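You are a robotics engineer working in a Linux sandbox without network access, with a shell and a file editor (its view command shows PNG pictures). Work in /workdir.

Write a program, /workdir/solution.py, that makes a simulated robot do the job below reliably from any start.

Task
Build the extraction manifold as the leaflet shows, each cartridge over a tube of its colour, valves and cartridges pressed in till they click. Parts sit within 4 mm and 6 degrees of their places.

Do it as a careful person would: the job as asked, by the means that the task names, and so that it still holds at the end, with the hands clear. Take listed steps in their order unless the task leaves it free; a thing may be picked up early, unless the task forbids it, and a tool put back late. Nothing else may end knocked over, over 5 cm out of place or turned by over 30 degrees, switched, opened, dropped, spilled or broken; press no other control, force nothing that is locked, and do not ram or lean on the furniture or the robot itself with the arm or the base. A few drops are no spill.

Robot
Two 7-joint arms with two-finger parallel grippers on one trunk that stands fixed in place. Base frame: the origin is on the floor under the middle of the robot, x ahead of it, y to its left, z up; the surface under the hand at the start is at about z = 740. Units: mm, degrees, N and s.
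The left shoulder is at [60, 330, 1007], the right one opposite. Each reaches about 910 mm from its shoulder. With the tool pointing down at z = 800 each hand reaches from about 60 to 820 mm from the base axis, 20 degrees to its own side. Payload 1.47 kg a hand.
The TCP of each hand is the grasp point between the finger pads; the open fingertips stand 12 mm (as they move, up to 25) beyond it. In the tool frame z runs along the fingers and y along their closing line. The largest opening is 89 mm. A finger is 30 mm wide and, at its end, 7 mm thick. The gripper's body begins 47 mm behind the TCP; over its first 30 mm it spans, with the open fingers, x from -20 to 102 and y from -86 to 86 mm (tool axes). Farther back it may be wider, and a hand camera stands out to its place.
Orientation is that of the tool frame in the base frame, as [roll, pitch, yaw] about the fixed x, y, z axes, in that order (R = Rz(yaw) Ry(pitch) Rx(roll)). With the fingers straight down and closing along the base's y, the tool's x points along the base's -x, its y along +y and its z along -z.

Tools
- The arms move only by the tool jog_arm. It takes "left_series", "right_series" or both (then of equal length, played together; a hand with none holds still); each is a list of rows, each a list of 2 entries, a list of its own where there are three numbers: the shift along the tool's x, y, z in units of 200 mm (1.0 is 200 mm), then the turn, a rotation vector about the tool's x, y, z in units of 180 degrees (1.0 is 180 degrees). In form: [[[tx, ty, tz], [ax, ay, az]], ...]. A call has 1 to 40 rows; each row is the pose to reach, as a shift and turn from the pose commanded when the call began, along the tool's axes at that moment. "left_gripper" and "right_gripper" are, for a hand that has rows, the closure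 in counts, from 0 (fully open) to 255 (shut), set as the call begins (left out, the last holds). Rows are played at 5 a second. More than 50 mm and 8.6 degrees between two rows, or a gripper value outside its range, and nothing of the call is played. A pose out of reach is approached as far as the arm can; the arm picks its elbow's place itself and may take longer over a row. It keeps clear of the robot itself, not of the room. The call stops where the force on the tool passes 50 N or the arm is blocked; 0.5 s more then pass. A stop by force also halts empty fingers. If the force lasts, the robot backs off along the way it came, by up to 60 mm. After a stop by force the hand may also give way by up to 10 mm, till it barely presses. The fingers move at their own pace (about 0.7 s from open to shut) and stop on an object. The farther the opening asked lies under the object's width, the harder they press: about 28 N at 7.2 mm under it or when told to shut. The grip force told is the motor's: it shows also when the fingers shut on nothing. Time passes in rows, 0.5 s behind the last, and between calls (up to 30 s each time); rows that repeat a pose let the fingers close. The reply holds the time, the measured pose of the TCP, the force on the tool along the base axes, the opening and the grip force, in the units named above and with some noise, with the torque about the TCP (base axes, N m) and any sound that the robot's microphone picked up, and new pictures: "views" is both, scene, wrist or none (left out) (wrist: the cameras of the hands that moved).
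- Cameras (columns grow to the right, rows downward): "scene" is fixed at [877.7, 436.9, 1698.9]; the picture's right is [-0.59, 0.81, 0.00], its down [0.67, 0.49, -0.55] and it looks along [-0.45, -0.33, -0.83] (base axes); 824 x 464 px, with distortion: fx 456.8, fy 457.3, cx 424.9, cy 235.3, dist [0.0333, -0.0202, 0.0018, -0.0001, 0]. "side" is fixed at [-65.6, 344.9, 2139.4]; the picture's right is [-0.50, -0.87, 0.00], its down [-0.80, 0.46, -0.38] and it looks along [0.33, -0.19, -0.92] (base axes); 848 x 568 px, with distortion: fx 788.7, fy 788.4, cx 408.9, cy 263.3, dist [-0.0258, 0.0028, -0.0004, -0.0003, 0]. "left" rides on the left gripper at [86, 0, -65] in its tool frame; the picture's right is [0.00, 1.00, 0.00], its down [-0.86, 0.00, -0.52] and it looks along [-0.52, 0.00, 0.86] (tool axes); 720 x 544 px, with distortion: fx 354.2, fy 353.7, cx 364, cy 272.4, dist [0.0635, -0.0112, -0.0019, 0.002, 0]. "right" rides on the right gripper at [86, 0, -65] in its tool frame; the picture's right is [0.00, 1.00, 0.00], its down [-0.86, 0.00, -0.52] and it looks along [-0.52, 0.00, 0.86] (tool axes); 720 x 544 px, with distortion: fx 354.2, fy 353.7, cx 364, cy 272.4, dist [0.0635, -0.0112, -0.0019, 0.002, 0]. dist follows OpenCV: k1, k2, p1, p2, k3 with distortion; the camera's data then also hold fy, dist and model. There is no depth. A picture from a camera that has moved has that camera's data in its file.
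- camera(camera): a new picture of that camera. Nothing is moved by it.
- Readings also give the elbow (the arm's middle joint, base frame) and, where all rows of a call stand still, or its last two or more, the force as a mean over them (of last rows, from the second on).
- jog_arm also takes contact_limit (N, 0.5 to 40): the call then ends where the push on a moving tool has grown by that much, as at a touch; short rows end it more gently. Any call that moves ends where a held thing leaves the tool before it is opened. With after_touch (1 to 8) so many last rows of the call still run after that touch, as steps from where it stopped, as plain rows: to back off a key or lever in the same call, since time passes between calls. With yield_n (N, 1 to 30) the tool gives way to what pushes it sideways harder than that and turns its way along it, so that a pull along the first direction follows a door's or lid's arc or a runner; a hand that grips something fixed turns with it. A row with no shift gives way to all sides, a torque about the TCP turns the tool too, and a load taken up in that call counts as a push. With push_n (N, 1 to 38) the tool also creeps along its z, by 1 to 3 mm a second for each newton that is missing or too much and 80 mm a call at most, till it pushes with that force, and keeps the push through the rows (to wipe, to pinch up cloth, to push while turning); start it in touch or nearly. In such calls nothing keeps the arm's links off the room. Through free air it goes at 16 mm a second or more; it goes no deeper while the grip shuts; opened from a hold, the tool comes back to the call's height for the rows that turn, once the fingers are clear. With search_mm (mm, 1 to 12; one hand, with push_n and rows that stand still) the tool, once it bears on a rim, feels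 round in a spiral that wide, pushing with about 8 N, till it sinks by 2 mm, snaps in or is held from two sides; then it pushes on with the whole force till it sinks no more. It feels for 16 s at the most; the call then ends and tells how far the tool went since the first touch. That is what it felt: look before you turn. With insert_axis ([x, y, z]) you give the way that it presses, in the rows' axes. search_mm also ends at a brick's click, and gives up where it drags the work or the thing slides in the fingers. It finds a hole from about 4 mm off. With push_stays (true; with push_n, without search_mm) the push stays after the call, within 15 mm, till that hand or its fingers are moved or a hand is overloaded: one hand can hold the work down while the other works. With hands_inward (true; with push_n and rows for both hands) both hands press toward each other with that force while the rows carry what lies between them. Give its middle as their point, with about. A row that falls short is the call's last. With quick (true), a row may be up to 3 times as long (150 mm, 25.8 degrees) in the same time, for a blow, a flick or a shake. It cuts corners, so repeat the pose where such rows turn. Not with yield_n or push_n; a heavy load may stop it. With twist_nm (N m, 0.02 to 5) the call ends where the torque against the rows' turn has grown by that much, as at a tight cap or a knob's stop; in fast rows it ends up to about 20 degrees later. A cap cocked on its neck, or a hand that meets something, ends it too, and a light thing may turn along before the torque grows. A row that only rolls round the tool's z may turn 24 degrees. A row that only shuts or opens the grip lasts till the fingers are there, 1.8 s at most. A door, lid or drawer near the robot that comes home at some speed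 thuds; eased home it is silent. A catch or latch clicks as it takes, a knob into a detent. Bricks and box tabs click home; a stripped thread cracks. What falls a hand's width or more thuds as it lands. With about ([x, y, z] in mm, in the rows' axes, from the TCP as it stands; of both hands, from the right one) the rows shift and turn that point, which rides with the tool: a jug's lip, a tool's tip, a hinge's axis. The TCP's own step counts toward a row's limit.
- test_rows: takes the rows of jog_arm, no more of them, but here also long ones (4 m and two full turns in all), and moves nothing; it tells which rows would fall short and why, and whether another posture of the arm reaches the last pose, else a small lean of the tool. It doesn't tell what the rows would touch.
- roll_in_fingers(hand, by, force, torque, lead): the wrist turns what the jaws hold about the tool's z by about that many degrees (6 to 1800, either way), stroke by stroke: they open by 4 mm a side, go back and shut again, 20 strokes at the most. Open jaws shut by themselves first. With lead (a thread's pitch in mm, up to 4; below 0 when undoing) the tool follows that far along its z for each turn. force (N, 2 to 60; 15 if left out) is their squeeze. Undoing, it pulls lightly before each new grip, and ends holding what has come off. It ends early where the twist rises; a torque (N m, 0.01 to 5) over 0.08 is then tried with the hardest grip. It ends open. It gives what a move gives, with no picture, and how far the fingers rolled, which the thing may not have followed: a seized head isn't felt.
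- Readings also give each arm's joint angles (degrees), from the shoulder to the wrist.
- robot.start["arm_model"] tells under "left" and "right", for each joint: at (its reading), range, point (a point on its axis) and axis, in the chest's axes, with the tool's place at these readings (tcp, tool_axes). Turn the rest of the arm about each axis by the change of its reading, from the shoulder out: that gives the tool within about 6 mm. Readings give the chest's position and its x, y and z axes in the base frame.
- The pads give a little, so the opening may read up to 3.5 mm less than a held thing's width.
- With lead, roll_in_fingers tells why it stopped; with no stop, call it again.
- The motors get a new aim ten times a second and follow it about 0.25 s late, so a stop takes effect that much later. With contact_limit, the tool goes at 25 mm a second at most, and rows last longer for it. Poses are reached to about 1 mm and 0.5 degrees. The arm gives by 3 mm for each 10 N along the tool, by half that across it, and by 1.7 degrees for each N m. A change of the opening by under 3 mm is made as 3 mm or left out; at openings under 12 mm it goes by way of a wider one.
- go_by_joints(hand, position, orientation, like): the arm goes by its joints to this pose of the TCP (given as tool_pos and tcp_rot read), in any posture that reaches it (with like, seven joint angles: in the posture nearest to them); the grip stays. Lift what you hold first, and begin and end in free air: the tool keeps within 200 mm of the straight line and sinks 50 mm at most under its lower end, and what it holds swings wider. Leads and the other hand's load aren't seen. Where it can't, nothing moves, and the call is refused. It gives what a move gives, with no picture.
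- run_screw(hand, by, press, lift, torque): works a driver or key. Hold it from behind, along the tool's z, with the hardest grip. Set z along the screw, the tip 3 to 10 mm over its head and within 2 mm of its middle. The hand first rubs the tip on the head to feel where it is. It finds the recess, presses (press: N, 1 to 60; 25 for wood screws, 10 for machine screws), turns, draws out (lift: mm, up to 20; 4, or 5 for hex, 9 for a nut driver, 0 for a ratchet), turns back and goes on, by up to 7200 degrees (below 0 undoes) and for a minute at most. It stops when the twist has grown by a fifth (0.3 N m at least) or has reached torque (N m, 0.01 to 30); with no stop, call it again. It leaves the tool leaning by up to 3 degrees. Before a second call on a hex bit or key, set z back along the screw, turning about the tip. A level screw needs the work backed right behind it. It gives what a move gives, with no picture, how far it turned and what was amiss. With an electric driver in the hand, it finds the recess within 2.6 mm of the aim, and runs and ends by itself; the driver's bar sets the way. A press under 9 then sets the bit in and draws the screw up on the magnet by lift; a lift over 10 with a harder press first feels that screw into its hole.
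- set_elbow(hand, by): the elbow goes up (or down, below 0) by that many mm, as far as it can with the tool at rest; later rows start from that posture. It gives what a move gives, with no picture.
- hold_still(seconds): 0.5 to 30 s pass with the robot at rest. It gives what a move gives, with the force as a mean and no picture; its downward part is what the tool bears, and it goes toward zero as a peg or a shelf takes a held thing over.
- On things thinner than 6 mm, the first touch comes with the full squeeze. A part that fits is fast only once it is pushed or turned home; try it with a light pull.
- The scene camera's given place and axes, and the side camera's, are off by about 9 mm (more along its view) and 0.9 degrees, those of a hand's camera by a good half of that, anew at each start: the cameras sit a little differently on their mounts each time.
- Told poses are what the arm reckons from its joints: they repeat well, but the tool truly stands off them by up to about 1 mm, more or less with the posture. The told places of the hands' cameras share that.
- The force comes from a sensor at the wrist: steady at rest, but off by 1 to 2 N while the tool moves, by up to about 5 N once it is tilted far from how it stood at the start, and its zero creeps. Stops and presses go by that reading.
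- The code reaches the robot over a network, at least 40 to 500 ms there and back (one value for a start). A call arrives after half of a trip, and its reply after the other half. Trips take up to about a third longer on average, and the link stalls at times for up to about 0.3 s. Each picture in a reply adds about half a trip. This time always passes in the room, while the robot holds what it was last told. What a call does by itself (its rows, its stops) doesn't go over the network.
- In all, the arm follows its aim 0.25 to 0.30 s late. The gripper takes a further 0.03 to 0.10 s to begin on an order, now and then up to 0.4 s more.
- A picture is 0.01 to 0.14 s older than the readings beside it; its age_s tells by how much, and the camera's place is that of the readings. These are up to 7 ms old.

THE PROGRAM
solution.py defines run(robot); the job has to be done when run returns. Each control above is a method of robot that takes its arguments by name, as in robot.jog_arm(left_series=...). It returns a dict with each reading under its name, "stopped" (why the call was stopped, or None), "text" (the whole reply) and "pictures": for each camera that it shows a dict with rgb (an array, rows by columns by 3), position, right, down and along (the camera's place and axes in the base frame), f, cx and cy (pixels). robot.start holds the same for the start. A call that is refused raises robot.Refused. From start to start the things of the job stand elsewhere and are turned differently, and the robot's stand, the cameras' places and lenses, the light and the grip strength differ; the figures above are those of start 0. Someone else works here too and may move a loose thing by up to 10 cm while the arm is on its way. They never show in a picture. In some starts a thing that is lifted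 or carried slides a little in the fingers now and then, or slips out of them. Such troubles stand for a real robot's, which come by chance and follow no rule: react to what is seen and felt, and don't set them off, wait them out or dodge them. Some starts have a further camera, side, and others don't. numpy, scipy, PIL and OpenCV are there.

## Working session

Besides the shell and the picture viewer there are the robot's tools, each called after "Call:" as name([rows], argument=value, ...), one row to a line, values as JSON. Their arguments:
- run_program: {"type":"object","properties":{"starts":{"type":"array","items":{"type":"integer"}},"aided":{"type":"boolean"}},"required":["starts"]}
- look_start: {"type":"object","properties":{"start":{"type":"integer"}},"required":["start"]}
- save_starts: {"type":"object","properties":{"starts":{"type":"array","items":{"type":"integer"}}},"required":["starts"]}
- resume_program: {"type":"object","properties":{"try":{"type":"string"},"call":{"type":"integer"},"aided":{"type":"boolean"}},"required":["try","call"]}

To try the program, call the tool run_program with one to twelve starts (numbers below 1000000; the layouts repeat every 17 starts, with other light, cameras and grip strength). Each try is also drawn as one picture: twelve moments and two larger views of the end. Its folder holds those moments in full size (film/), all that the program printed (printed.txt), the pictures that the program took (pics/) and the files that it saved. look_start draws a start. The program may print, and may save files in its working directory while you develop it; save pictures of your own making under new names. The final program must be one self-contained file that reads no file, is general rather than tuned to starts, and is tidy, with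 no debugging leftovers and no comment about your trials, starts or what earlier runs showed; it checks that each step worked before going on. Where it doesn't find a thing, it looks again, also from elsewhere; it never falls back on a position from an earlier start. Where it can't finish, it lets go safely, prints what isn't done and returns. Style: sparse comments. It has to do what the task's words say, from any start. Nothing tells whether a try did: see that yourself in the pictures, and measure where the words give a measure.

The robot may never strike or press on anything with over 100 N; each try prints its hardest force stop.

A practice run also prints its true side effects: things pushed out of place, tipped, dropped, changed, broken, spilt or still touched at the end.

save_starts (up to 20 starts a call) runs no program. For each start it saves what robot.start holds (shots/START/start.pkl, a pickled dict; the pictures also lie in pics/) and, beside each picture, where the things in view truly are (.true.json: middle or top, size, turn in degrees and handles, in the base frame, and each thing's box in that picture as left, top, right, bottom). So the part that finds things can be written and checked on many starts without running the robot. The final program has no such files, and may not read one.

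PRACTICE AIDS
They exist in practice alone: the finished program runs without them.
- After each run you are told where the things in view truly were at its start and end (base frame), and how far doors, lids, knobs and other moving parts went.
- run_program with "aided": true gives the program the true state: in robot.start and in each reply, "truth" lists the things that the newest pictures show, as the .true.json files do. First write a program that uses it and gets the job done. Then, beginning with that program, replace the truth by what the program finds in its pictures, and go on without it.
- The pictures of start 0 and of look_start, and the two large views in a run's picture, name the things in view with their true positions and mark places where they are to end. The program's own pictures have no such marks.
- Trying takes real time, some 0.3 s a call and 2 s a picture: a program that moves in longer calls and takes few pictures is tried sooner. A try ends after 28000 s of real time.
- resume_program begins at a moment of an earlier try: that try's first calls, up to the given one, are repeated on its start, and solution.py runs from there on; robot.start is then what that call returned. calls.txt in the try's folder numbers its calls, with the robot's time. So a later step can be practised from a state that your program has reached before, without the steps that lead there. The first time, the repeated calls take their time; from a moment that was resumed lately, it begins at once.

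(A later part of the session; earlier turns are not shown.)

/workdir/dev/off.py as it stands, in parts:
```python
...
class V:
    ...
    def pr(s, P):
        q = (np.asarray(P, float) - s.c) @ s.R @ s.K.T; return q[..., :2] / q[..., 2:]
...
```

View /workdir/tmp/a.png

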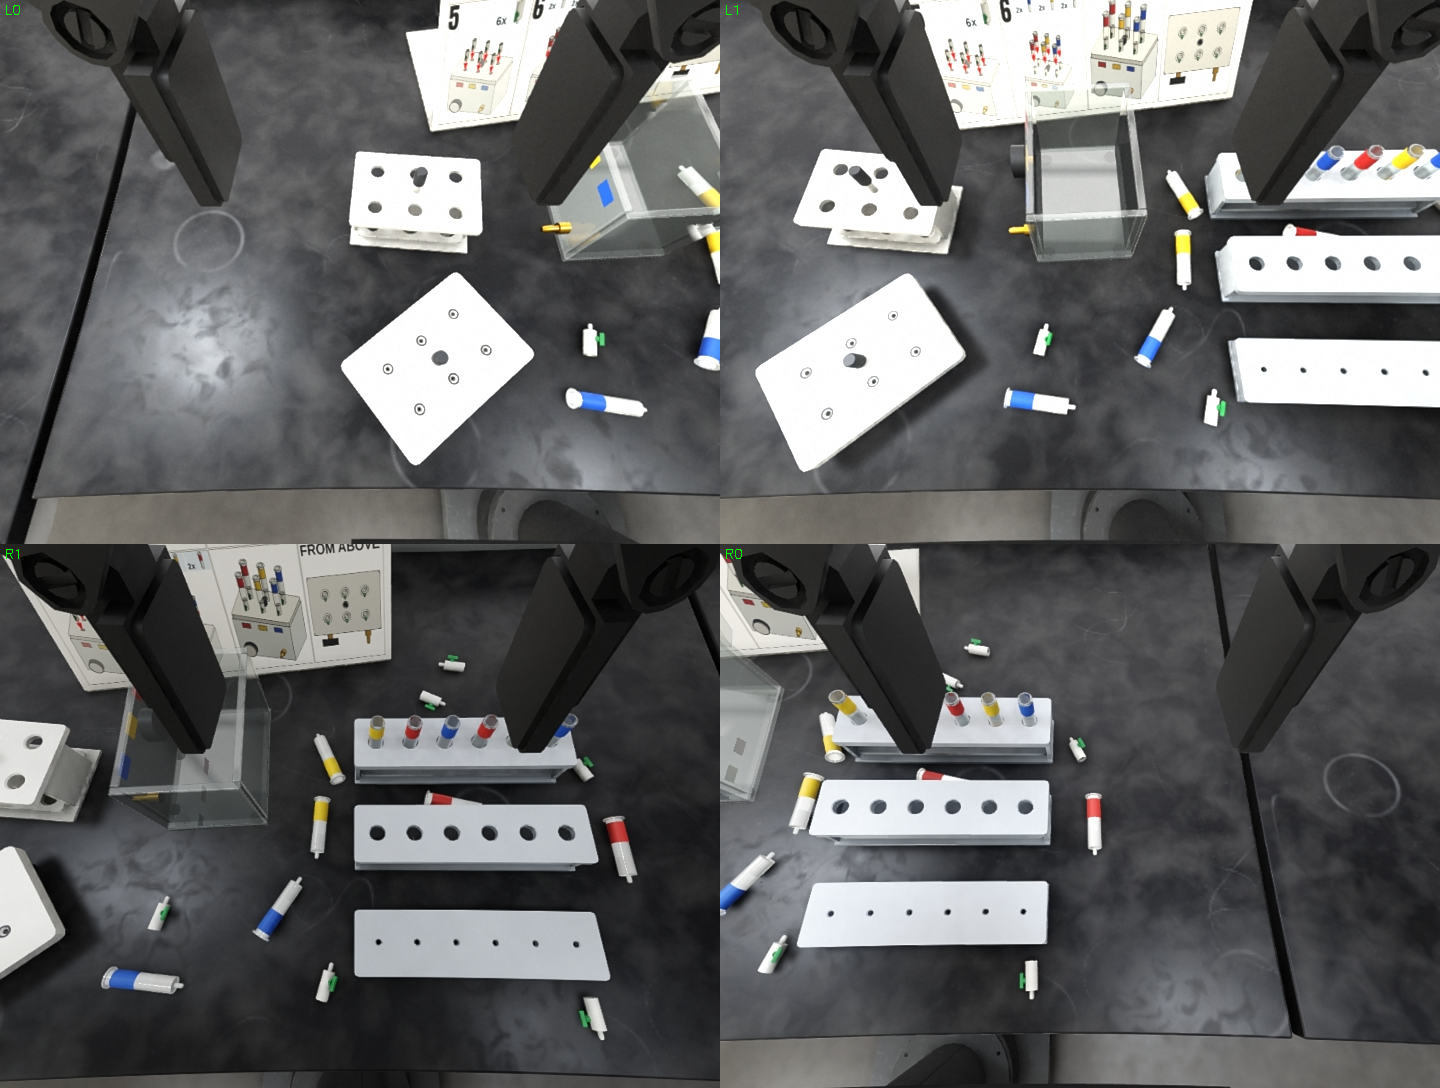

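View /workdir/tmp/b.png

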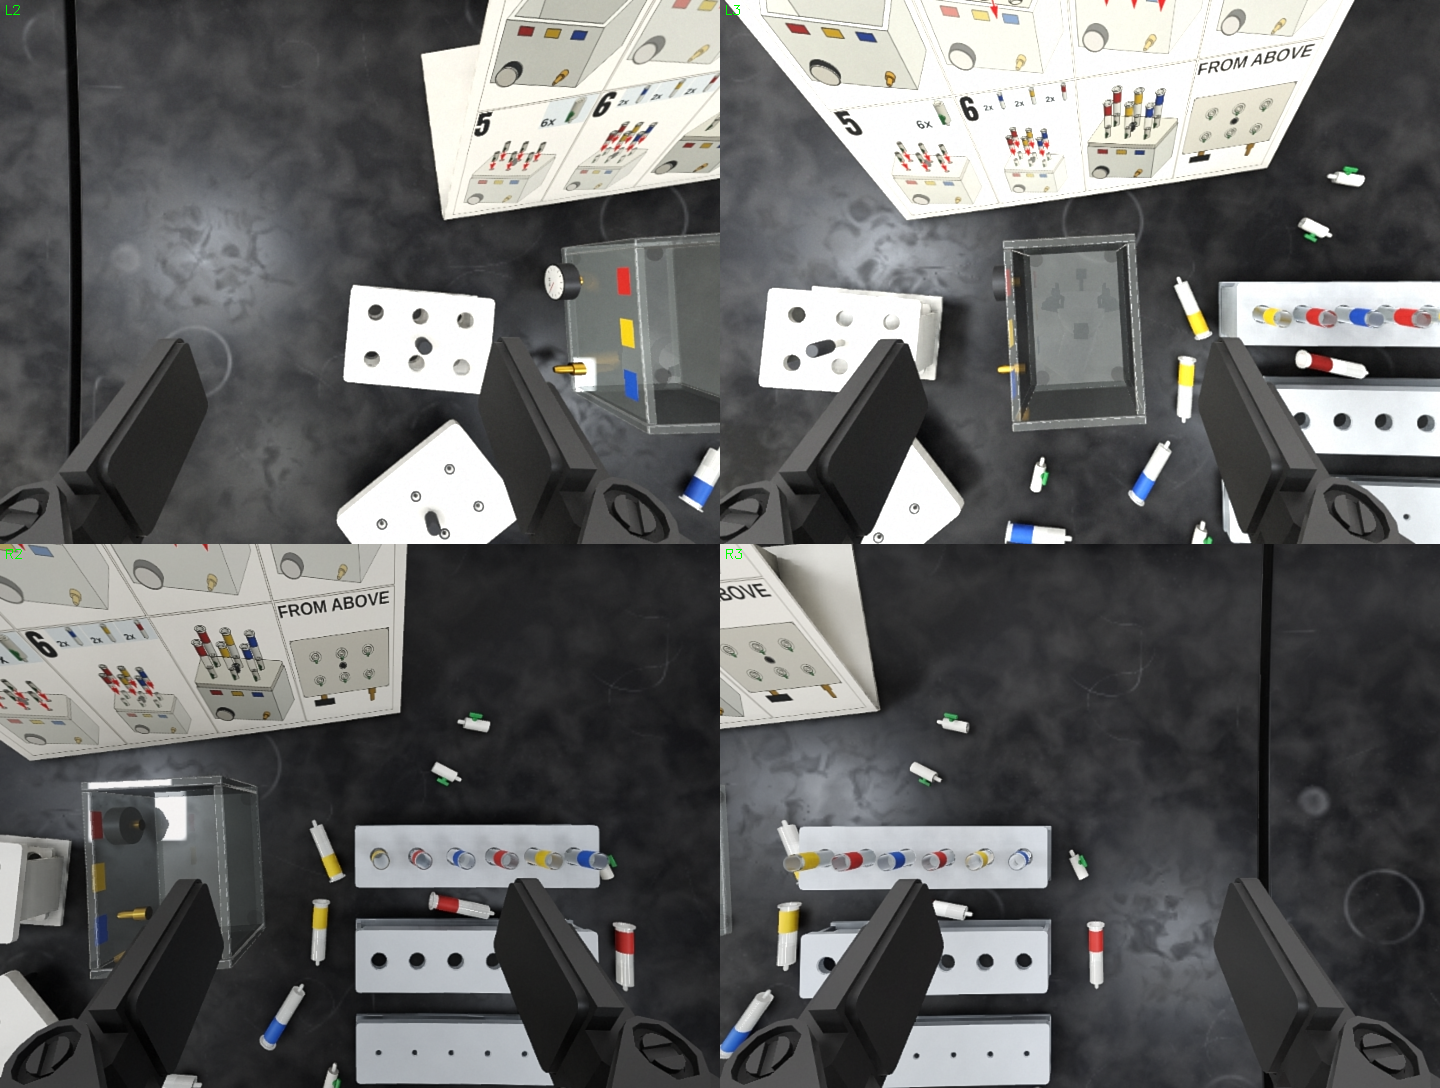

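Call:
run_program(starts=[2,3,4,5,6,7,8], aided=true)

```text
start 2: the program ran to its end; ended at 108 s after 38 calls; force stops 0; side effects: none; picture: runs/013_start2/film.png
truly, at the start (base frame, mm): manifold tank middle [540.0, 250.0, 796.0], turned 93.0 degrees; collection rack middle [544.0, 433.0, 788.0], turned 174.0 degrees; manifold lid middle [316.0, 296.0, 770.0], turned 169.0 degrees; red collection tube middle [535.0, -52.0, 787.0], turned 90.0 degrees; yellow collection tube middle [535.0, 68.0, 787.0], turned 90.0 degrees; blue collection tube middle [536.0, -132.0, 787.0], turned 90.0 degrees; red collection tube middle [535.0, 28.0, 787.0], turned 90.0 degrees; yellow collection tube middle [536.0, -92.0, 787.0], turned 90.0 degrees; blue collection tube middle [535.0, -12.0, 787.0], turned 90.0 degrees; slip valve middle [260.0, 94.0, 748.0], turned 87.0 degrees; slip valve middle [260.0, -68.0, 745.0], turned 123.0 degrees; slip valve middle [459.0, -247.0, 748.0], turned -146.0 degrees; slip valve middle [653.0, -147.0, 745.0], turned -98.0 degrees; slip valve middle [613.0, -40.0, 748.0], turned -58.0 degrees; slip valve middle [352.0, -224.0, 745.0], turned 21.0 degrees; red sorbent cartridge middle [605.0, -224.0, 749.0], turned -103.0 degrees
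truly, at the end (base frame, mm): manifold tank middle [540.0, 250.0, 796.0], turned 93.0 degrees; collection rack middle [544.0, 433.0, 788.0], turned 174.0 degrees; manifold lid middle [316.0, 296.0, 770.0], turned 169.0 degrees; red collection tube middle [535.0, -52.0, 787.0], turned 90.0 degrees; yellow collection tube middle [535.0, 68.0, 787.0], turned 90.0 degrees; blue collection tube middle [536.0, -132.0, 787.0], turned 90.0 degrees; red collection tube middle [535.0, 28.0, 787.0], turned 90.0 degrees; yellow collection tube middle [536.0, -92.0, 787.0], turned 90.0 degrees; blue collection tube middle [535.0, -12.0, 787.0], turned 90.0 degrees; slip valve middle [260.0, 94.0, 748.0], turned 87.0 degrees; slip valve middle [260.0, -68.0, 745.0], turned 123.0 degrees; slip valve middle [459.0, -247.0, 748.0], turned -146.0 degrees; slip valve middle [653.0, -147.0, 745.0], turned -98.0 degrees; slip valve middle [613.0, -40.0, 748.0], turned -58.0 degrees; slip valve middle [352.0, -224.0, 745.0], turned 21.0 degrees; red sorbent cartridge middle [605.0, -224.0, 749.0], turned -103.0 degrees

start 3: the program ran to its end; ended at 111 s after 38 calls; force stops 0; side effects: none; picture: runs/013_start3/film.png
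truly, at the start (base frame, mm): manifold tank middle [391.0, 263.0, 796.0], turned 16.0 degrees; collection rack middle [663.0, 439.0, 788.0], turned 31.0 degrees; manifold lid middle [381.0, 510.0, 770.0], turned 131.0 degrees; red collection tube middle [595.0, -134.0, 787.0], turned 86.0 degrees; yellow collection tube middle [604.0, -14.0, 787.0], turned 86.0 degrees; blue collection tube middle [589.0, -213.0, 787.0], turned 86.0 degrees; red collection tube middle [601.0, -54.0, 787.0], turned 86.0 degrees; yellow collection tube middle [592.0, -174.0, 787.0], turned 86.0 degrees; blue collection tube middle [598.0, -94.0, 787.0], turned 86.0 degrees; slip valve middle [535.0, 245.0, 748.0], turned -64.0 degrees; slip valve middle [622.0, 149.0, 748.0], turned -34.0 degrees; slip valve middle [319.0, -191.0, 748.0], turned 70.0 degrees; slip valve middle [415.0, -267.0, 745.0], turned 91.0 degrees; slip valve middle [472.0, 96.0, 748.0], turned 76.0 degrees; slip valve middle [300.0, -83.0, 745.0], turned 162.0 degrees; red sorbent cartridge middle [640.0, 237.0, 749.0], turned 142.0 degrees
truly, at the end (base frame, mm): manifold tank middle [391.0, 263.0, 796.0], turned 16.0 degrees; collection rack middle [663.0, 439.0, 788.0], turned 31.0 degrees; manifold lid middle [381.0, 510.0, 770.0], turned 131.0 degrees; red collection tube middle [595.0, -134.0, 787.0], turned 86.0 degrees; yellow collection tube middle [604.0, -14.0, 787.0], turned 86.0 degrees; blue collection tube middle [589.0, -213.0, 787.0], turned 86.0 degrees; red collection tube middle [601.0, -54.0, 787.0], turned 86.0 degrees; yellow collection tube middle [592.0, -174.0, 787.0], turned 86.0 degrees; blue collection tube middle [598.0, -94.0, 787.0], turned 86.0 degrees; slip valve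 middle [535.0, 245.0, 748.0], turned -64.0 degrees; slip valve middle [622.0, 149.0, 748.0], turned -34.0 degrees; slip valve middle [319.0, -191.0, 748.0], turned 70.0 degrees; slip valve middle [415.0, -267.0, 745.0], turned 91.0 degrees; slip valve middle [472.0, 96.0, 748.0], turned 76.0 degrees; slip valve middle [300.0, -83.0, 745.0], turned 162.0 degrees; red sorbent cartridge middle [640.0, 237.0, 749.0], turned 142.0 degrees

start 4: the program ran to its end; ended at 126 s after 38 calls; force stops 0; side effects: none; picture: runs/013_start4/film.png
truly, at the start (base frame, mm): manifold tank middle [361.0, 240.0, 796.0], turned 0.0 degrees; collection rack middle [700.0, 494.0, 788.0], turned -47.0 degrees; manifold lid middle [421.0, 490.0, 770.0], turned -123.0 degrees; red collection tube middle [586.0, -34.0, 787.0], turned 89.0 degrees; yellow collection tube middle [589.0, 86.0, 787.0], turned 89.0 degrees; blue collection tube middle [584.0, -114.0, 787.0], turned 89.0 degrees; red collection tube middle [588.0, 46.0, 787.0], turned 89.0 degrees; yellow collection tube middle [585.0, -74.0, 787.0], turned 89.0 degrees; blue collection tube middle [587.0, 6.0, 787.0], turned 89.0 degrees; slip valve middle [367.0, 125.0, 748.0], turned 39.0 degrees; slip valve middle [526.0, 270.0, 748.0], turned -65.0 degrees; slip valve middle [430.0, -40.0, 748.0], turned 171.0 degrees; slip valve middle [288.0, 101.0, 748.0], turned 18.0 degrees; slip valve middle [430.0, -206.0, 748.0], turned -74.0 degrees; slip valve middle [293.0, -87.0, 748.0], turned 100.0 degrees; red sorbent cartridge middle [505.0, 345.0, 749.0], turned -164.0 degrees
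truly, at the end (base frame, mm): manifold tank middle [361.0, 240.0, 796.0], turned 0.0 degrees; collection rack middle [700.0, 494.0, 788.0], turned -47.0 degrees; manifold lid middle [421.0, 490.0, 770.0], turned -123.0 degrees; red collection tube middle [586.0, -34.0, 787.0], turned 89.0 degrees; yellow collection tube middle [589.0, 86.0, 787.0], turned 89.0 degrees; blue collection tube middle [584.0, -114.0, 787.0], turned 89.0 degrees; red collection tube middle [588.0, 46.0, 787.0], turned 89.0 degrees; yellow collection tube middle [585.0, -74.0, 787.0], turned 89.0 degrees; blue collection tube middle [587.0, 6.0, 787.0], turned 89.0 degrees; slip valve middle [367.0, 125.0, 748.0], turned 39.0 degrees; slip valve middle [526.0, 270.0, 748.0], turned -65.0 degrees; slip valve middle [430.0, -40.0, 748.0], turned 171.0 degrees; slip valve middle [288.0, 101.0, 748.0], turned 18.0 degrees; slip valve middle [430.0, -206.0, 748.0], turned -74.0 degrees; slip valve middle [293.0, -87.0, 748.0], turned 100.0 degrees; red sorbent cartridge middle [505.0, 345.0, 749.0], turned -164.0 degrees

start 5: the program ran to its end; ended at 113 s after 38 calls; force stops 0; side effects: none; picture: runs/013_start5/film.png
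truly, at the start (base frame, mm): manifold tank middle [487.0, 300.0, 796.0], turned -104.0 degrees; collection rack middle [643.0, 509.0, 788.0], turned 105.0 degrees; manifold lid middle [466.0, 553.0, 770.0], turned 100.0 degrees; red collection tube middle [697.0, -13.0, 787.0], turned 97.0 degrees; yellow collection tube middle [682.0, 106.0, 787.0], turned 97.0 degrees; blue collection tube middle [706.0, -92.0, 787.0], turned 97.0 degrees; red collection tube middle [687.0, 67.0, 787.0], turned 97.0 degrees; yellow collection tube middle [701.0, -53.0, 787.0], turned 97.0 degrees; blue collection tube middle [692.0, 27.0, 787.0], turned 97.0 degrees; slip valve middle [719.0, 354.0, 748.0], turned -162.0 degrees; slip valve middle [351.0, -87.0, 745.0], turned 61.0 degrees; slip valve middle [683.0, 204.0, 745.0], turned 125.0 degrees; slip valve middle [440.0, 169.0, 745.0], turned -18.0 degrees; slip valve middle [477.0, -101.0, 746.0], turned 6.0 degrees; slip valve middle [479.0, 41.0, 748.0], turned 165.0 degrees; red sorbent cartridge middle [606.0, 109.0, 749.0], turned 85.0 degrees
truly, at the end (base frame, mm): manifold tank middle [487.0, 300.0, 796.0], turned -104.0 degrees; collection rack middle [643.0, 509.0, 788.0], turned 105.0 degrees; manifold lid middle [466.0, 553.0, 770.0], turned 100.0 degrees; red collection tube middle [697.0, -13.0, 787.0], turned 97.0 degrees; yellow collection tube middle [682.0, 106.0, 787.0], turned 97.0 degrees; blue collection tube middle [706.0, -92.0, 787.0], turned 97.0 degrees; red collection tube middle [687.0, 67.0, 787.0], turned 97.0 degrees; yellow collection tube middle [701.0, -53.0, 787.0], turned 97.0 degrees; blue collection tube middle [692.0, 27.0, 787.0], turned 97.0 degrees; slip valve middle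 [719.0, 354.0, 748.0], turned -162.0 degrees; slip valve middle [351.0, -87.0, 745.0], turned 61.0 degrees; slip valve middle [683.0, 204.0, 745.0], turned 125.0 degrees; slip valve middle [440.0, 169.0, 745.0], turned -18.0 degrees; slip valve middle [477.0, -101.0, 746.0], turned 6.0 degrees; slip valve middle [479.0, 41.0, 748.0], turned 165.0 degrees; red sorbent cartridge middle [606.0, 109.0, 749.0], turned 85.0 degrees

start 6: the program ran to its end; ended at 105 s after 38 calls; force stops 0; side effects: none; picture: runs/013_start6/film.png
truly, at the start (base frame, mm): manifold tank middle [473.0, 214.0, 796.0], turned 89.0 degrees; collection rack middle [643.0, 420.0, 788.0], turned -155.0 degrees; manifold lid middle [442.0, 441.0, 770.0], turned 159.0 degrees; red collection tube middle [670.0, -93.0, 787.0], turned 96.0 degrees; yellow collection tube middle [657.0, 26.0, 787.0], turned 96.0 degrees; blue collection tube middle [679.0, -173.0, 787.0], turned 96.0 degrees; red collection tube middle [661.0, -14.0, 787.0], turned 96.0 degrees; yellow collection tube middle [674.0, -133.0, 787.0], turned 96.0 degrees; blue collection tube middle [665.0, -54.0, 787.0], turned 96.0 degrees; slip valve middle [337.0, 275.0, 748.0], turned -43.0 degrees; slip valve middle [685.0, -290.0, 748.0], turned -64.0 degrees; slip valve middle [349.0, 209.0, 748.0], turned 43.0 degrees; slip valve middle [362.0, -190.0, 748.0], turned 139.0 degrees; slip valve middle [356.0, -137.0, 745.0], turned 113.0 degrees; slip valve middle [587.0, -260.0, 745.0], turned 1.0 degrees; red sorbent cartridge middle [709.0, 262.0, 749.0], turned 79.0 degrees
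truly, at the end (base frame, mm): manifold tank middle [473.0, 214.0, 796.0], turned 89.0 degrees; collection rack middle [643.0, 420.0, 788.0], turned -155.0 degrees; manifold lid middle [442.0, 441.0, 770.0], turned 159.0 degrees; red collection tube middle [670.0, -93.0, 787.0], turned 96.0 degrees; yellow collection tube middle [657.0, 26.0, 787.0], turned 96.0 degrees; blue collection tube middle [679.0, -173.0, 787.0], turned 96.0 degrees; red collection tube middle [661.0, -14.0, 787.0], turned 96.0 degrees; yellow collection tube middle [674.0, -133.0, 787.0], turned 96.0 degrees; blue collection tube middle [665.0, -54.0, 787.0], turned 96.0 degrees; slip valve middle [337.0, 275.0, 748.0], turned -43.0 degrees; slip valve middle [685.0, -290.0, 748.0], turned -64.0 degrees; slip valve middle [349.0, 209.0, 748.0], turned 43.0 degrees; slip valve middle [362.0, -190.0, 748.0], turned 139.0 degrees; slip valve middle [356.0, -137.0, 745.0], turned 113.0 degrees; slip valve middle [587.0, -260.0, 745.0], turned 1.0 degrees; red sorbent cartridge middle [709.0, 262.0, 749.0], turned 79.0 degrees

start 7: the program ran to its end; ended at 115 s after 38 calls; force stops 0; side effects: none; picture: runs/013_start7/film.png
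truly, at the start (base frame, mm): manifold tank middle [559.0, 179.0, 796.0], turned 159.0 degrees; collection rack middle [694.0, 443.0, 788.0], turned 87.0 degrees; manifold lid middle [476.0, 469.0, 770.0], turned 35.0 degrees; red collection tube middle [640.0, -104.0, 787.0], turned 94.0 degrees; yellow collection tube middle [631.0, 15.0, 787.0], turned 94.0 degrees; blue collection tube middle [646.0, -184.0, 787.0], turned 94.0 degrees; red collection tube middle [634.0, -25.0, 787.0], turned 94.0 degrees; yellow collection tube middle [643.0, -144.0, 787.0], turned 94.0 degrees; blue collection tube middle [637.0, -64.0, 787.0], turned 94.0 degrees; slip valve middle [464.0, 312.0, 748.0], turned -29.0 degrees; slip valve middle [754.0, 70.0, 748.0], turned 79.0 degrees; slip valve middle [486.0, 21.0, 748.0], turned 133.0 degrees; slip valve middle [417.0, 231.0, 748.0], turned 132.0 degrees; slip valve middle [478.0, -152.0, 745.0], turned 168.0 degrees; slip valve middle [368.0, -211.0, 748.0], turned -4.0 degrees; red sorbent cartridge middle [434.0, -286.0, 749.0], turned 3.0 degrees
truly, at the end (base frame, mm): manifold tank middle [559.0, 179.0, 796.0], turned 159.0 degrees; collection rack middle [694.0, 443.0, 788.0], turned 87.0 degrees; manifold lid middle [476.0, 469.0, 770.0], turned 35.0 degrees; red collection tube middle [640.0, -104.0, 787.0], turned 94.0 degrees; yellow collection tube middle [631.0, 15.0, 787.0], turned 94.0 degrees; blue collection tube middle [646.0, -184.0, 787.0], turned 94.0 degrees; red collection tube middle [634.0, -25.0, 787.0], turned 94.0 degrees; yellow collection tube middle [643.0, -144.0, 787.0], turned 94.0 degrees; blue collection tube middle [637.0, -64.0, 787.0], turned 94.0 degrees; slip valve middle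 [464.0, 312.0, 748.0], turned -29.0 degrees; slip valve middle [754.0, 70.0, 748.0], turned 79.0 degrees; slip valve middle [486.0, 21.0, 748.0], turned 133.0 degrees; slip valve middle [417.0, 231.0, 748.0], turned 132.0 degrees; slip valve middle [478.0, -152.0, 745.0], turned 168.0 degrees; slip valve middle [368.0, -211.0, 748.0], turned -4.0 degrees; red sorbent cartridge middle [434.0, -286.0, 749.0], turned 3.0 degrees

start 8: the program ran to its end; ended at 101 s after 36 calls; force stops 0; side effects: none; picture: runs/013_start8/film.png
truly, at the start (base frame, mm): manifold tank middle [504.0, 180.0, 796.0], turned 59.0 degrees; collection rack middle [690.0, 405.0, 788.0], turned -177.0 degrees; manifold lid middle [466.0, 417.0, 770.0], turned 72.0 degrees; red collection tube middle [649.0, -153.0, 787.0], turned 92.0 degrees; yellow collection tube middle [645.0, -33.0, 787.0], turned 92.0 degrees; blue collection tube middle [652.0, -233.0, 787.0], turned 92.0 degrees; red collection tube middle [646.0, -73.0, 787.0], turned 92.0 degrees; yellow collection tube middle [650.0, -193.0, 787.0], turned 92.0 degrees; blue collection tube middle [648.0, -113.0, 787.0], turned 92.0 degrees; slip valve middle [357.0, 31.0, 745.0], turned 80.0 degrees; slip valve middle [479.0, 6.0, 748.0], turned -170.0 degrees; slip valve middle [429.0, 33.0, 745.0], turned -16.0 degrees; slip valve middle [391.0, -159.0, 745.0], turned 179.0 degrees; slip valve middle [365.0, 105.0, 748.0], turned 22.0 degrees; slip valve middle [528.0, -324.0, 748.0], turned -113.0 degrees; red sorbent cartridge middle [436.0, -360.0, 749.0], turned 138.0 degrees
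truly, at the end (base frame, mm): manifold tank middle [504.0, 180.0, 796.0], turned 59.0 degrees; collection rack middle [690.0, 405.0, 788.0], turned -177.0 degrees; manifold lid middle [466.0, 417.0, 770.0], turned 72.0 degrees; red collection tube middle [649.0, -153.0, 787.0], turned 92.0 degrees; yellow collection tube middle [645.0, -33.0, 787.0], turned 92.0 degrees; blue collection tube middle [652.0, -233.0, 787.0], turned 92.0 degrees; red collection tube middle [646.0, -73.0, 787.0], turned 92.0 degrees; yellow collection tube middle [650.0, -193.0, 787.0], turned 92.0 degrees; blue collection tube middle [648.0, -113.0, 787.0], turned 92.0 degrees; slip valve middle [357.0, 31.0, 745.0], turned 80.0 degrees; slip valve middle [479.0, 6.0, 748.0], turned -170.0 degrees; slip valve middle [429.0, 33.0, 745.0], turned -16.0 degrees; slip valve middle [391.0, -159.0, 745.0], turned 179.0 degrees; slip valve middle [365.0, 105.0, 748.0], turned 22.0 degrees; slip valve middle [528.0, -324.0, 748.0], turned -113.0 degrees; red sorbent cartridge middle [436.0, -360.0, 749.0], turned 138.0 degrees
no posture left [ 429. -161.  902.]
```

Call:
run_program(starts=[9,10,11,12,14,15,16], aided=true)

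```text
start 9: the program ran to its end; ended at 114 s after 38 calls; force stops 0; side effects: none; picture: runs/014_start9/film.png
truly, at the start (base frame, mm): manifold tank middle [371.0, 257.0, 796.0], turned -169.0 degrees; collection rack middle [557.0, 351.0, 788.0], turned -78.0 degrees; manifold lid middle [452.0, 573.0, 770.0], turned 113.0 degrees; red collection tube middle [555.0, -60.0, 787.0], turned 90.0 degrees; yellow collection tube middle [555.0, 60.0, 787.0], turned 90.0 degrees; blue collection tube middle [555.0, -140.0, 787.0], turned 90.0 degrees; red collection tube middle [555.0, 20.0, 787.0], turned 90.0 degrees; yellow collection tube middle [555.0, -100.0, 787.0], turned 90.0 degrees; blue collection tube middle [555.0, -20.0, 787.0], turned 90.0 degrees; slip valve middle [579.0, 180.0, 745.0], turned 43.0 degrees; slip valve middle [251.0, -95.0, 745.0], turned 23.0 degrees; slip valve middle [677.0, 42.0, 748.0], turned -80.0 degrees; slip valve middle [289.0, -246.0, 748.0], turned 95.0 degrees; slip valve middle [391.0, -105.0, 745.0], turned -84.0 degrees; slip valve middle [258.0, -159.0, 745.0], turned 149.0 degrees; red sorbent cartridge middle [661.0, -12.0, 749.0], turned 40.0 degrees
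truly, at the end (base frame, mm): manifold tank middle [371.0, 257.0, 796.0], turned -169.0 degrees; collection rack middle [557.0, 351.0, 788.0], turned -78.0 degrees; manifold lid middle [452.0, 573.0, 770.0], turned 113.0 degrees; red collection tube middle [555.0, -60.0, 787.0], turned 90.0 degrees; yellow collection tube middle [555.0, 60.0, 787.0], turned 90.0 degrees; blue collection tube middle [555.0, -140.0, 787.0], turned 90.0 degrees; red collection tube middle [555.0, 20.0, 787.0], turned 90.0 degrees; yellow collection tube middle [555.0, -100.0, 787.0], turned 90.0 degrees; blue collection tube middle [555.0, -20.0, 787.0], turned 90.0 degrees; slip valve middle [579.0, 180.0, 745.0], turned 43.0 degrees; slip valve middle [251.0, -95.0, 745.0], turned 23.0 degrees; slip valve middle [677.0, 42.0, 748.0], turned -80.0 degrees; slip valve middle [289.0, -246.0, 748.0], turned 95.0 degrees; slip valve middle [391.0, -105.0, 745.0], turned -84.0 degrees; slip valve middle [258.0, -159.0, 745.0], turned 149.0 degrees; red sorbent cartridge middle [661.0, -12.0, 749.0], turned 40.0 degrees

start 10: the program ran to its end; ended at 109 s after 38 calls; force stops 0; side effects: none; picture: runs/014_start10/film.png
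truly, at the start (base frame, mm): manifold tank middle [556.0, 219.0, 796.0], turned -49.0 degrees; collection rack middle [552.0, 473.0, 788.0], turned 124.0 degrees; manifold lid middle [375.0, 466.0, 770.0], turned -95.0 degrees; red collection tube middle [605.0, -60.0, 787.0], turned 90.0 degrees; yellow collection tube middle [605.0, 60.0, 787.0], turned 90.0 degrees; blue collection tube middle [605.0, -140.0, 787.0], turned 90.0 degrees; red collection tube middle [605.0, 20.0, 787.0], turned 90.0 degrees; yellow collection tube middle [605.0, -100.0, 787.0], turned 90.0 degrees; blue collection tube middle [605.0, -20.0, 787.0], turned 90.0 degrees; slip valve middle [670.0, -22.0, 745.0], turned 148.0 degrees; slip valve middle [325.0, 100.0, 745.0], turned 23.0 degrees; slip valve middle [549.0, -48.0, 748.0], turned -72.0 degrees; slip valve middle [652.0, -243.0, 748.0], turned -103.0 degrees; slip valve middle [385.0, 215.0, 745.0], turned 105.0 degrees; slip valve middle [446.0, -215.0, 745.0], turned 26.0 degrees; red sorbent cartridge middle [291.0, -59.0, 748.0], turned -124.0 degrees
truly, at the end (base frame, mm): manifold tank middle [556.0, 219.0, 796.0], turned -49.0 degrees; collection rack middle [552.0, 473.0, 788.0], turned 124.0 degrees; manifold lid middle [375.0, 466.0, 770.0], turned -95.0 degrees; red collection tube middle [605.0, -60.0, 787.0], turned 90.0 degrees; yellow collection tube middle [605.0, 60.0, 787.0], turned 90.0 degrees; blue collection tube middle [605.0, -140.0, 787.0], turned 90.0 degrees; red collection tube middle [605.0, 20.0, 787.0], turned 90.0 degrees; yellow collection tube middle [605.0, -100.0, 787.0], turned 90.0 degrees; blue collection tube middle [605.0, -20.0, 787.0], turned 90.0 degrees; slip valve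 middle [670.0, -22.0, 745.0], turned 148.0 degrees; slip valve middle [325.0, 100.0, 745.0], turned 23.0 degrees; slip valve middle [549.0, -48.0, 748.0], turned -72.0 degrees; slip valve middle [652.0, -243.0, 748.0], turned -103.0 degrees; slip valve middle [385.0, 215.0, 745.0], turned 105.0 degrees; slip valve middle [446.0, -215.0, 745.0], turned 26.0 degrees; red sorbent cartridge middle [291.0, -59.0, 748.0], turned -124.0 degrees

start 11: the program ran to its end; ended at 115 s after 38 calls; force stops 0; side effects: none; picture: runs/014_start11/film.png
truly, at the start (base frame, mm): manifold tank middle [550.0, 290.0, 796.0], turned -91.0 degrees; collection rack middle [554.0, 528.0, 788.0], turned 113.0 degrees; manifold lid middle [354.0, 533.0, 770.0], turned -42.0 degrees; red collection tube middle [586.0, 40.0, 787.0], turned 91.0 degrees; yellow collection tube middle [585.0, 160.0, 787.0], turned 91.0 degrees; blue collection tube middle [587.0, -40.0, 787.0], turned 91.0 degrees; red collection tube middle [585.0, 120.0, 787.0], turned 91.0 degrees; yellow collection tube middle [586.0, 0.0, 787.0], turned 91.0 degrees; blue collection tube middle [586.0, 80.0, 787.0], turned 91.0 degrees; slip valve middle [385.0, 3.0, 748.0], turned 135.0 degrees; slip valve middle [380.0, 367.0, 748.0], turned -69.0 degrees; slip valve middle [258.0, -71.0, 745.0], turned 97.0 degrees; slip valve middle [409.0, 188.0, 748.0], turned 90.0 degrees; slip valve middle [306.0, 209.0, 745.0], turned 28.0 degrees; slip valve middle [537.0, -171.0, 748.0], turned 125.0 degrees; red sorbent cartridge middle [399.0, 273.0, 749.0], turned -107.0 degrees
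truly, at the end (base frame, mm): manifold tank middle [550.0, 290.0, 796.0], turned -91.0 degrees; collection rack middle [554.0, 528.0, 788.0], turned 113.0 degrees; manifold lid middle [354.0, 533.0, 770.0], turned -42.0 degrees; red collection tube middle [586.0, 40.0, 787.0], turned 91.0 degrees; yellow collection tube middle [585.0, 160.0, 787.0], turned 91.0 degrees; blue collection tube middle [587.0, -40.0, 787.0], turned 91.0 degrees; red collection tube middle [585.0, 120.0, 787.0], turned 91.0 degrees; yellow collection tube middle [586.0, 0.0, 787.0], turned 91.0 degrees; blue collection tube middle [586.0, 80.0, 787.0], turned 91.0 degrees; slip valve middle [385.0, 3.0, 748.0], turned 135.0 degrees; slip valve middle [380.0, 367.0, 748.0], turned -69.0 degrees; slip valve middle [258.0, -71.0, 745.0], turned 97.0 degrees; slip valve middle [409.0, 188.0, 748.0], turned 90.0 degrees; slip valve middle [306.0, 209.0, 745.0], turned 28.0 degrees; red sorbent cartridge middle [399.0, 273.0, 749.0], turned -107.0 degrees; yellow sorbent cartridge middle [232.0, 83.0, 748.0], turned 129.0 degrees

start 12: the program ran to its end; ended at 114 s after 36 calls; force stops 0; side effects: none; picture: runs/014_start12/film.png
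truly, at the start (base frame, mm): manifold tank middle [568.0, 94.0, 796.0], turned 10.0 degrees; collection rack middle [595.0, 345.0, 788.0], turned -99.0 degrees; manifold lid middle [427.0, 382.0, 770.0], turned -80.0 degrees; red collection tube middle [655.0, -210.0, 787.0], turned 90.0 degrees; yellow collection tube middle [655.0, -90.0, 787.0], turned 90.0 degrees; blue collection tube middle [655.0, -290.0, 787.0], turned 90.0 degrees; red collection tube middle [655.0, -130.0, 787.0], turned 90.0 degrees; yellow collection tube middle [655.0, -250.0, 787.0], turned 90.0 degrees; blue collection tube middle [655.0, -170.0, 787.0], turned 90.0 degrees; slip valve middle [443.0, 35.0, 745.0], turned -19.0 degrees; slip valve middle [388.0, -381.0, 748.0], turned 146.0 degrees; slip valve middle [473.0, -34.0, 745.0], turned 148.0 degrees; slip valve middle [374.0, -274.0, 745.0], turned 107.0 degrees; slip valve middle [475.0, -322.0, 745.0], turned 71.0 degrees; slip valve middle [609.0, -369.0, 748.0], turned 116.0 degrees; red sorbent cartridge middle [796.0, -325.0, 749.0], turned 120.0 degrees
truly, at the end (base frame, mm): manifold tank middle [568.0, 94.0, 796.0], turned 10.0 degrees; collection rack middle [595.0, 345.0, 788.0], turned -99.0 degrees; manifold lid middle [427.0, 382.0, 770.0], turned -80.0 degrees; red collection tube middle [655.0, -210.0, 787.0], turned 90.0 degrees; yellow collection tube middle [655.0, -90.0, 787.0], turned 90.0 degrees; blue collection tube middle [655.0, -290.0, 787.0], turned 90.0 degrees; red collection tube middle [655.0, -130.0, 787.0], turned 90.0 degrees; yellow collection tube middle [655.0, -250.0, 787.0], turned 90.0 degrees; blue collection tube middle [655.0, -170.0, 787.0], turned 90.0 degrees; slip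 valve middle [443.0, 35.0, 745.0], turned -19.0 degrees; slip valve middle [388.0, -381.0, 748.0], turned 146.0 degrees; slip valve middle [473.0, -34.0, 745.0], turned 148.0 degrees; slip valve middle [374.0, -274.0, 745.0], turned 107.0 degrees; slip valve middle [475.0, -322.0, 745.0], turned 71.0 degrees; slip valve middle [609.0, -369.0, 748.0], turned 116.0 degrees; red sorbent cartridge middle [796.0, -325.0, 749.0], turned 120.0 degrees
no posture left [ 435. -218.  902.]

start 14: the program ran to its end; ended at 108 s after 38 calls; force stops 0; side effects: none; picture: runs/014_start14/film.png
truly, at the start (base frame, mm): manifold tank middle [550.0, 202.0, 796.0], turned 2.0 degrees; collection rack middle [616.0, 462.0, 788.0], turned -146.0 degrees; manifold lid middle [429.0, 441.0, 770.0], turned 74.0 degrees; red collection tube middle [655.0, -110.0, 787.0], turned 90.0 degrees; yellow collection tube middle [655.0, 10.0, 787.0], turned 90.0 degrees; blue collection tube middle [655.0, -190.0, 787.0], turned 90.0 degrees; red collection tube middle [655.0, -30.0, 787.0], turned 90.0 degrees; yellow collection tube middle [655.0, -150.0, 787.0], turned 90.0 degrees; blue collection tube middle [655.0, -70.0, 787.0], turned 90.0 degrees; slip valve middle [357.0, 48.0, 745.0], turned 117.0 degrees; slip valve middle [366.0, 208.0, 748.0], turned -60.0 degrees; slip valve middle [356.0, -82.0, 748.0], turned 145.0 degrees; slip valve middle [392.0, 97.0, 745.0], turned 130.0 degrees; slip valve middle [483.0, -154.0, 745.0], turned 120.0 degrees; slip valve middle [730.0, -168.0, 748.0], turned -4.0 degrees; red sorbent cartridge middle [710.0, -11.0, 754.0], turned 7.0 degrees
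truly, at the end (base frame, mm): manifold tank middle [550.0, 202.0, 796.0], turned 2.0 degrees; collection rack middle [616.0, 462.0, 788.0], turned -146.0 degrees; manifold lid middle [429.0, 441.0, 770.0], turned 74.0 degrees; red collection tube middle [655.0, -110.0, 787.0], turned 90.0 degrees; yellow collection tube middle [655.0, 10.0, 787.0], turned 90.0 degrees; blue collection tube middle [655.0, -190.0, 787.0], turned 90.0 degrees; red collection tube middle [655.0, -30.0, 787.0], turned 90.0 degrees; yellow collection tube middle [655.0, -150.0, 787.0], turned 90.0 degrees; blue collection tube middle [655.0, -70.0, 787.0], turned 90.0 degrees; slip valve middle [357.0, 48.0, 745.0], turned 117.0 degrees; slip valve middle [366.0, 208.0, 748.0], turned -60.0 degrees; slip valve middle [356.0, -82.0, 748.0], turned 145.0 degrees; slip valve middle [392.0, 97.0, 745.0], turned 130.0 degrees; slip valve middle [483.0, -154.0, 745.0], turned 120.0 degrees; slip valve middle [730.0, -168.0, 748.0], turned -4.0 degrees; red sorbent cartridge middle [710.0, -11.0, 754.0], turned 7.0 degrees

start 15: the program ran to its end; ended at 105 s after 38 calls; force stops 0; side effects: none; picture: runs/014_start15/film.png
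truly, at the start (base frame, mm): manifold tank middle [524.0, 216.0, 796.0], turned -101.0 degrees; collection rack middle [568.0, 465.0, 788.0], turned 109.0 degrees; manifold lid middle [385.0, 479.0, 770.0], turned -86.0 degrees; red collection tube middle [605.0, -60.0, 787.0], turned 90.0 degrees; yellow collection tube middle [605.0, 60.0, 787.0], turned 90.0 degrees; blue collection tube middle [605.0, -140.0, 787.0], turned 90.0 degrees; red collection tube middle [605.0, 20.0, 787.0], turned 90.0 degrees; yellow collection tube middle [605.0, -100.0, 787.0], turned 90.0 degrees; blue collection tube middle [605.0, -20.0, 787.0], turned 90.0 degrees; slip valve middle [396.0, 248.0, 748.0], turned -66.0 degrees; slip valve middle [674.0, 262.0, 745.0], turned -109.0 degrees; slip valve middle [434.0, -44.0, 748.0], turned 146.0 degrees; slip valve middle [365.0, 187.0, 745.0], turned -25.0 degrees; slip valve middle [300.0, -76.0, 745.0], turned -15.0 degrees; slip valve middle [307.0, -182.0, 748.0], turned 104.0 degrees; red sorbent cartridge middle [365.0, 133.0, 749.0], turned 52.0 degrees
truly, at the end (base frame, mm): manifold tank middle [524.0, 216.0, 796.0], turned -101.0 degrees; collection rack middle [568.0, 465.0, 788.0], turned 109.0 degrees; manifold lid middle [385.0, 479.0, 770.0], turned -86.0 degrees; red collection tube middle [605.0, -60.0, 787.0], turned 90.0 degrees; yellow collection tube middle [605.0, 60.0, 787.0], turned 90.0 degrees; blue collection tube middle [605.0, -140.0, 787.0], turned 90.0 degrees; red collection tube middle [605.0, 20.0, 787.0], turned 90.0 degrees; yellow collection tube middle [605.0, -100.0, 787.0], turned 90.0 degrees; blue collection tube middle [605.0, -20.0, 787.0], turned 90.0 degrees; slip valve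 middle [396.0, 248.0, 748.0], turned -66.0 degrees; slip valve middle [674.0, 262.0, 745.0], turned -109.0 degrees; slip valve middle [434.0, -44.0, 748.0], turned 146.0 degrees; slip valve middle [365.0, 187.0, 745.0], turned -25.0 degrees; slip valve middle [300.0, -76.0, 745.0], turned -15.0 degrees; slip valve middle [307.0, -182.0, 748.0], turned 104.0 degrees; red sorbent cartridge middle [365.0, 133.0, 749.0], turned 52.0 degrees

start 16: the program ran to its end; ended at 111 s after 38 calls; force stops 0; side effects: none; picture: runs/014_start16/film.png
truly, at the start (base frame, mm): manifold tank middle [444.0, 159.0, 796.0], turned -148.0 degrees; collection rack middle [589.0, 347.0, 788.0], turned -171.0 degrees; manifold lid middle [389.0, 454.0, 770.0], turned -46.0 degrees; red collection tube middle [605.0, -160.0, 787.0], turned 90.0 degrees; yellow collection tube middle [605.0, -40.0, 787.0], turned 90.0 degrees; blue collection tube middle [605.0, -240.0, 787.0], turned 90.0 degrees; red collection tube middle [605.0, -80.0, 787.0], turned 90.0 degrees; yellow collection tube middle [605.0, -200.0, 787.0], turned 90.0 degrees; blue collection tube middle [605.0, -120.0, 787.0], turned 90.0 degrees; slip valve middle [317.0, -10.0, 745.0], turned 54.0 degrees; slip valve middle [307.0, -187.0, 745.0], turned 144.0 degrees; slip valve middle [654.0, 138.0, 748.0], turned -18.0 degrees; slip valve middle [409.0, 17.0, 748.0], turned -151.0 degrees; slip valve middle [510.0, 15.0, 748.0], turned -149.0 degrees; slip valve middle [429.0, -172.0, 745.0], turned 157.0 degrees; red sorbent cartridge middle [643.0, 49.0, 749.0], turned 45.0 degrees
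truly, at the end (base frame, mm): manifold tank middle [444.0, 159.0, 796.0], turned -148.0 degrees; collection rack middle [589.0, 347.0, 788.0], turned -171.0 degrees; manifold lid middle [389.0, 454.0, 770.0], turned -46.0 degrees; red collection tube middle [605.0, -160.0, 787.0], turned 90.0 degrees; yellow collection tube middle [605.0, -40.0, 787.0], turned 90.0 degrees; blue collection tube middle [605.0, -240.0, 787.0], turned 90.0 degrees; red collection tube middle [605.0, -80.0, 787.0], turned 90.0 degrees; yellow collection tube middle [605.0, -200.0, 787.0], turned 90.0 degrees; blue collection tube middle [605.0, -120.0, 787.0], turned 90.0 degrees; slip valve middle [317.0, -10.0, 745.0], turned 54.0 degrees; slip valve middle [307.0, -187.0, 745.0], turned 144.0 degrees; slip valve middle [654.0, 138.0, 748.0], turned -18.0 degrees; slip valve middle [409.0, 17.0, 748.0], turned -151.0 degrees; slip valve middle [510.0, 15.0, 748.0], turned -149.0 degrees; slip valve middle [429.0, -172.0, 745.0], turned 157.0 degrees; red sorbent cartridge middle [643.0, 49.0, 749.0], turned 45.0 degrees
```

```bash
cd /workdir; tail -n 5 runs/01[34]_start*/printed.txt | grep -v '^$' | cut -c1-200; du -sh runs; df -h . | tail -1
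```

```text
==> runs/013_start2/printed.txt <==
==> runs/013_start3/printed.txt <==
==> runs/013_start4/printed.txt <==
==> runs/013_start5/printed.txt <==
==> runs/013_start6/printed.txt <==
==> runs/013_start7/printed.txt <==
==> runs/013_start8/printed.txt <==
no posture left [ 429. -161.  902.]
==> runs/014_start10/printed.txt <==
==> runs/014_start11/printed.txt <==
==> runs/014_start12/printed.txt <==
no posture left [ 435. -218.  902.]
==> runs/014_start14/printed.txt <==
==> runs/014_start15/printed.txt <==
==> runs/014_start16/printed.txt <==
==> runs/014_start9/printed.txt <==
488M	runs
/dev/vda        252G  2.0G   80G   3% /
```

```bash
cd /workdir; mkdir -p data; for i in $(seq 0 16); do d=$(ls -d runs/01[234]_start$i); mkdir -p data/$i; cp $d/*.pkl $d/[LR]*.png data/$i/; done; rm -rf runs/01[234]_start*/pics
cat > tmp/mos.py <<'E'
import sys; sys.path.insert(0,'dev')
from off import *
def mosaic(i,k=0.8):
    Y,X=np.meshgrid(np.arange(420,-460,-1/k),np.arange(860,190,-1/k))
    P=np.stack([X,Y,X*0+752],-1); best=np.full(X.shape,1e9); out=np.zeros(X.shape+(3,),np.uint8)
    for f in sorted(glob.glob(f'data/{i}/[LR][0-9].pkl')+glob.glob(f'data/{i}/Rc0.pkl')):
        v=V(f[:-4]); uv=v.pr(P).astype(np.float32); u,w=uv[...,0],uv[...,1]
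        ok=(u>5)&(u<715)&(w>5)&(w<540)&~((w>325)&(np.abs(u-364)>120))
        d=P-v.c; cost=np.where(ok,np.hypot(2*d[...,0],d[...,1])/-d[...,2],1e9)
        im=cv2.remap(v.im,u,w,cv2.INTER_LINEAR); m=cost<best; out[m]=im[m]; best[m]=cost[m]
    cv2.putText(out,str(i),(5,25),0,0.9,(0,255,0),2); return out
ids=list(map(int,sys.argv[2:])); ims=[mosaic(i,.6) for i in ids]
while len(ims)%3: ims.append(ims[0]*0)
cv2.imwrite(sys.argv[1],np.vstack([np.hstack(ims[k:k+3]) for k in range(0,len(ims),3)]))
E
python tmp/mos.py tmp/a.png 0 1 2 3 4 5 6 7 8; python tmp/mos.py tmp/b.png 9 10 11 12 13 14 15 16
```

```text
(no output)
```

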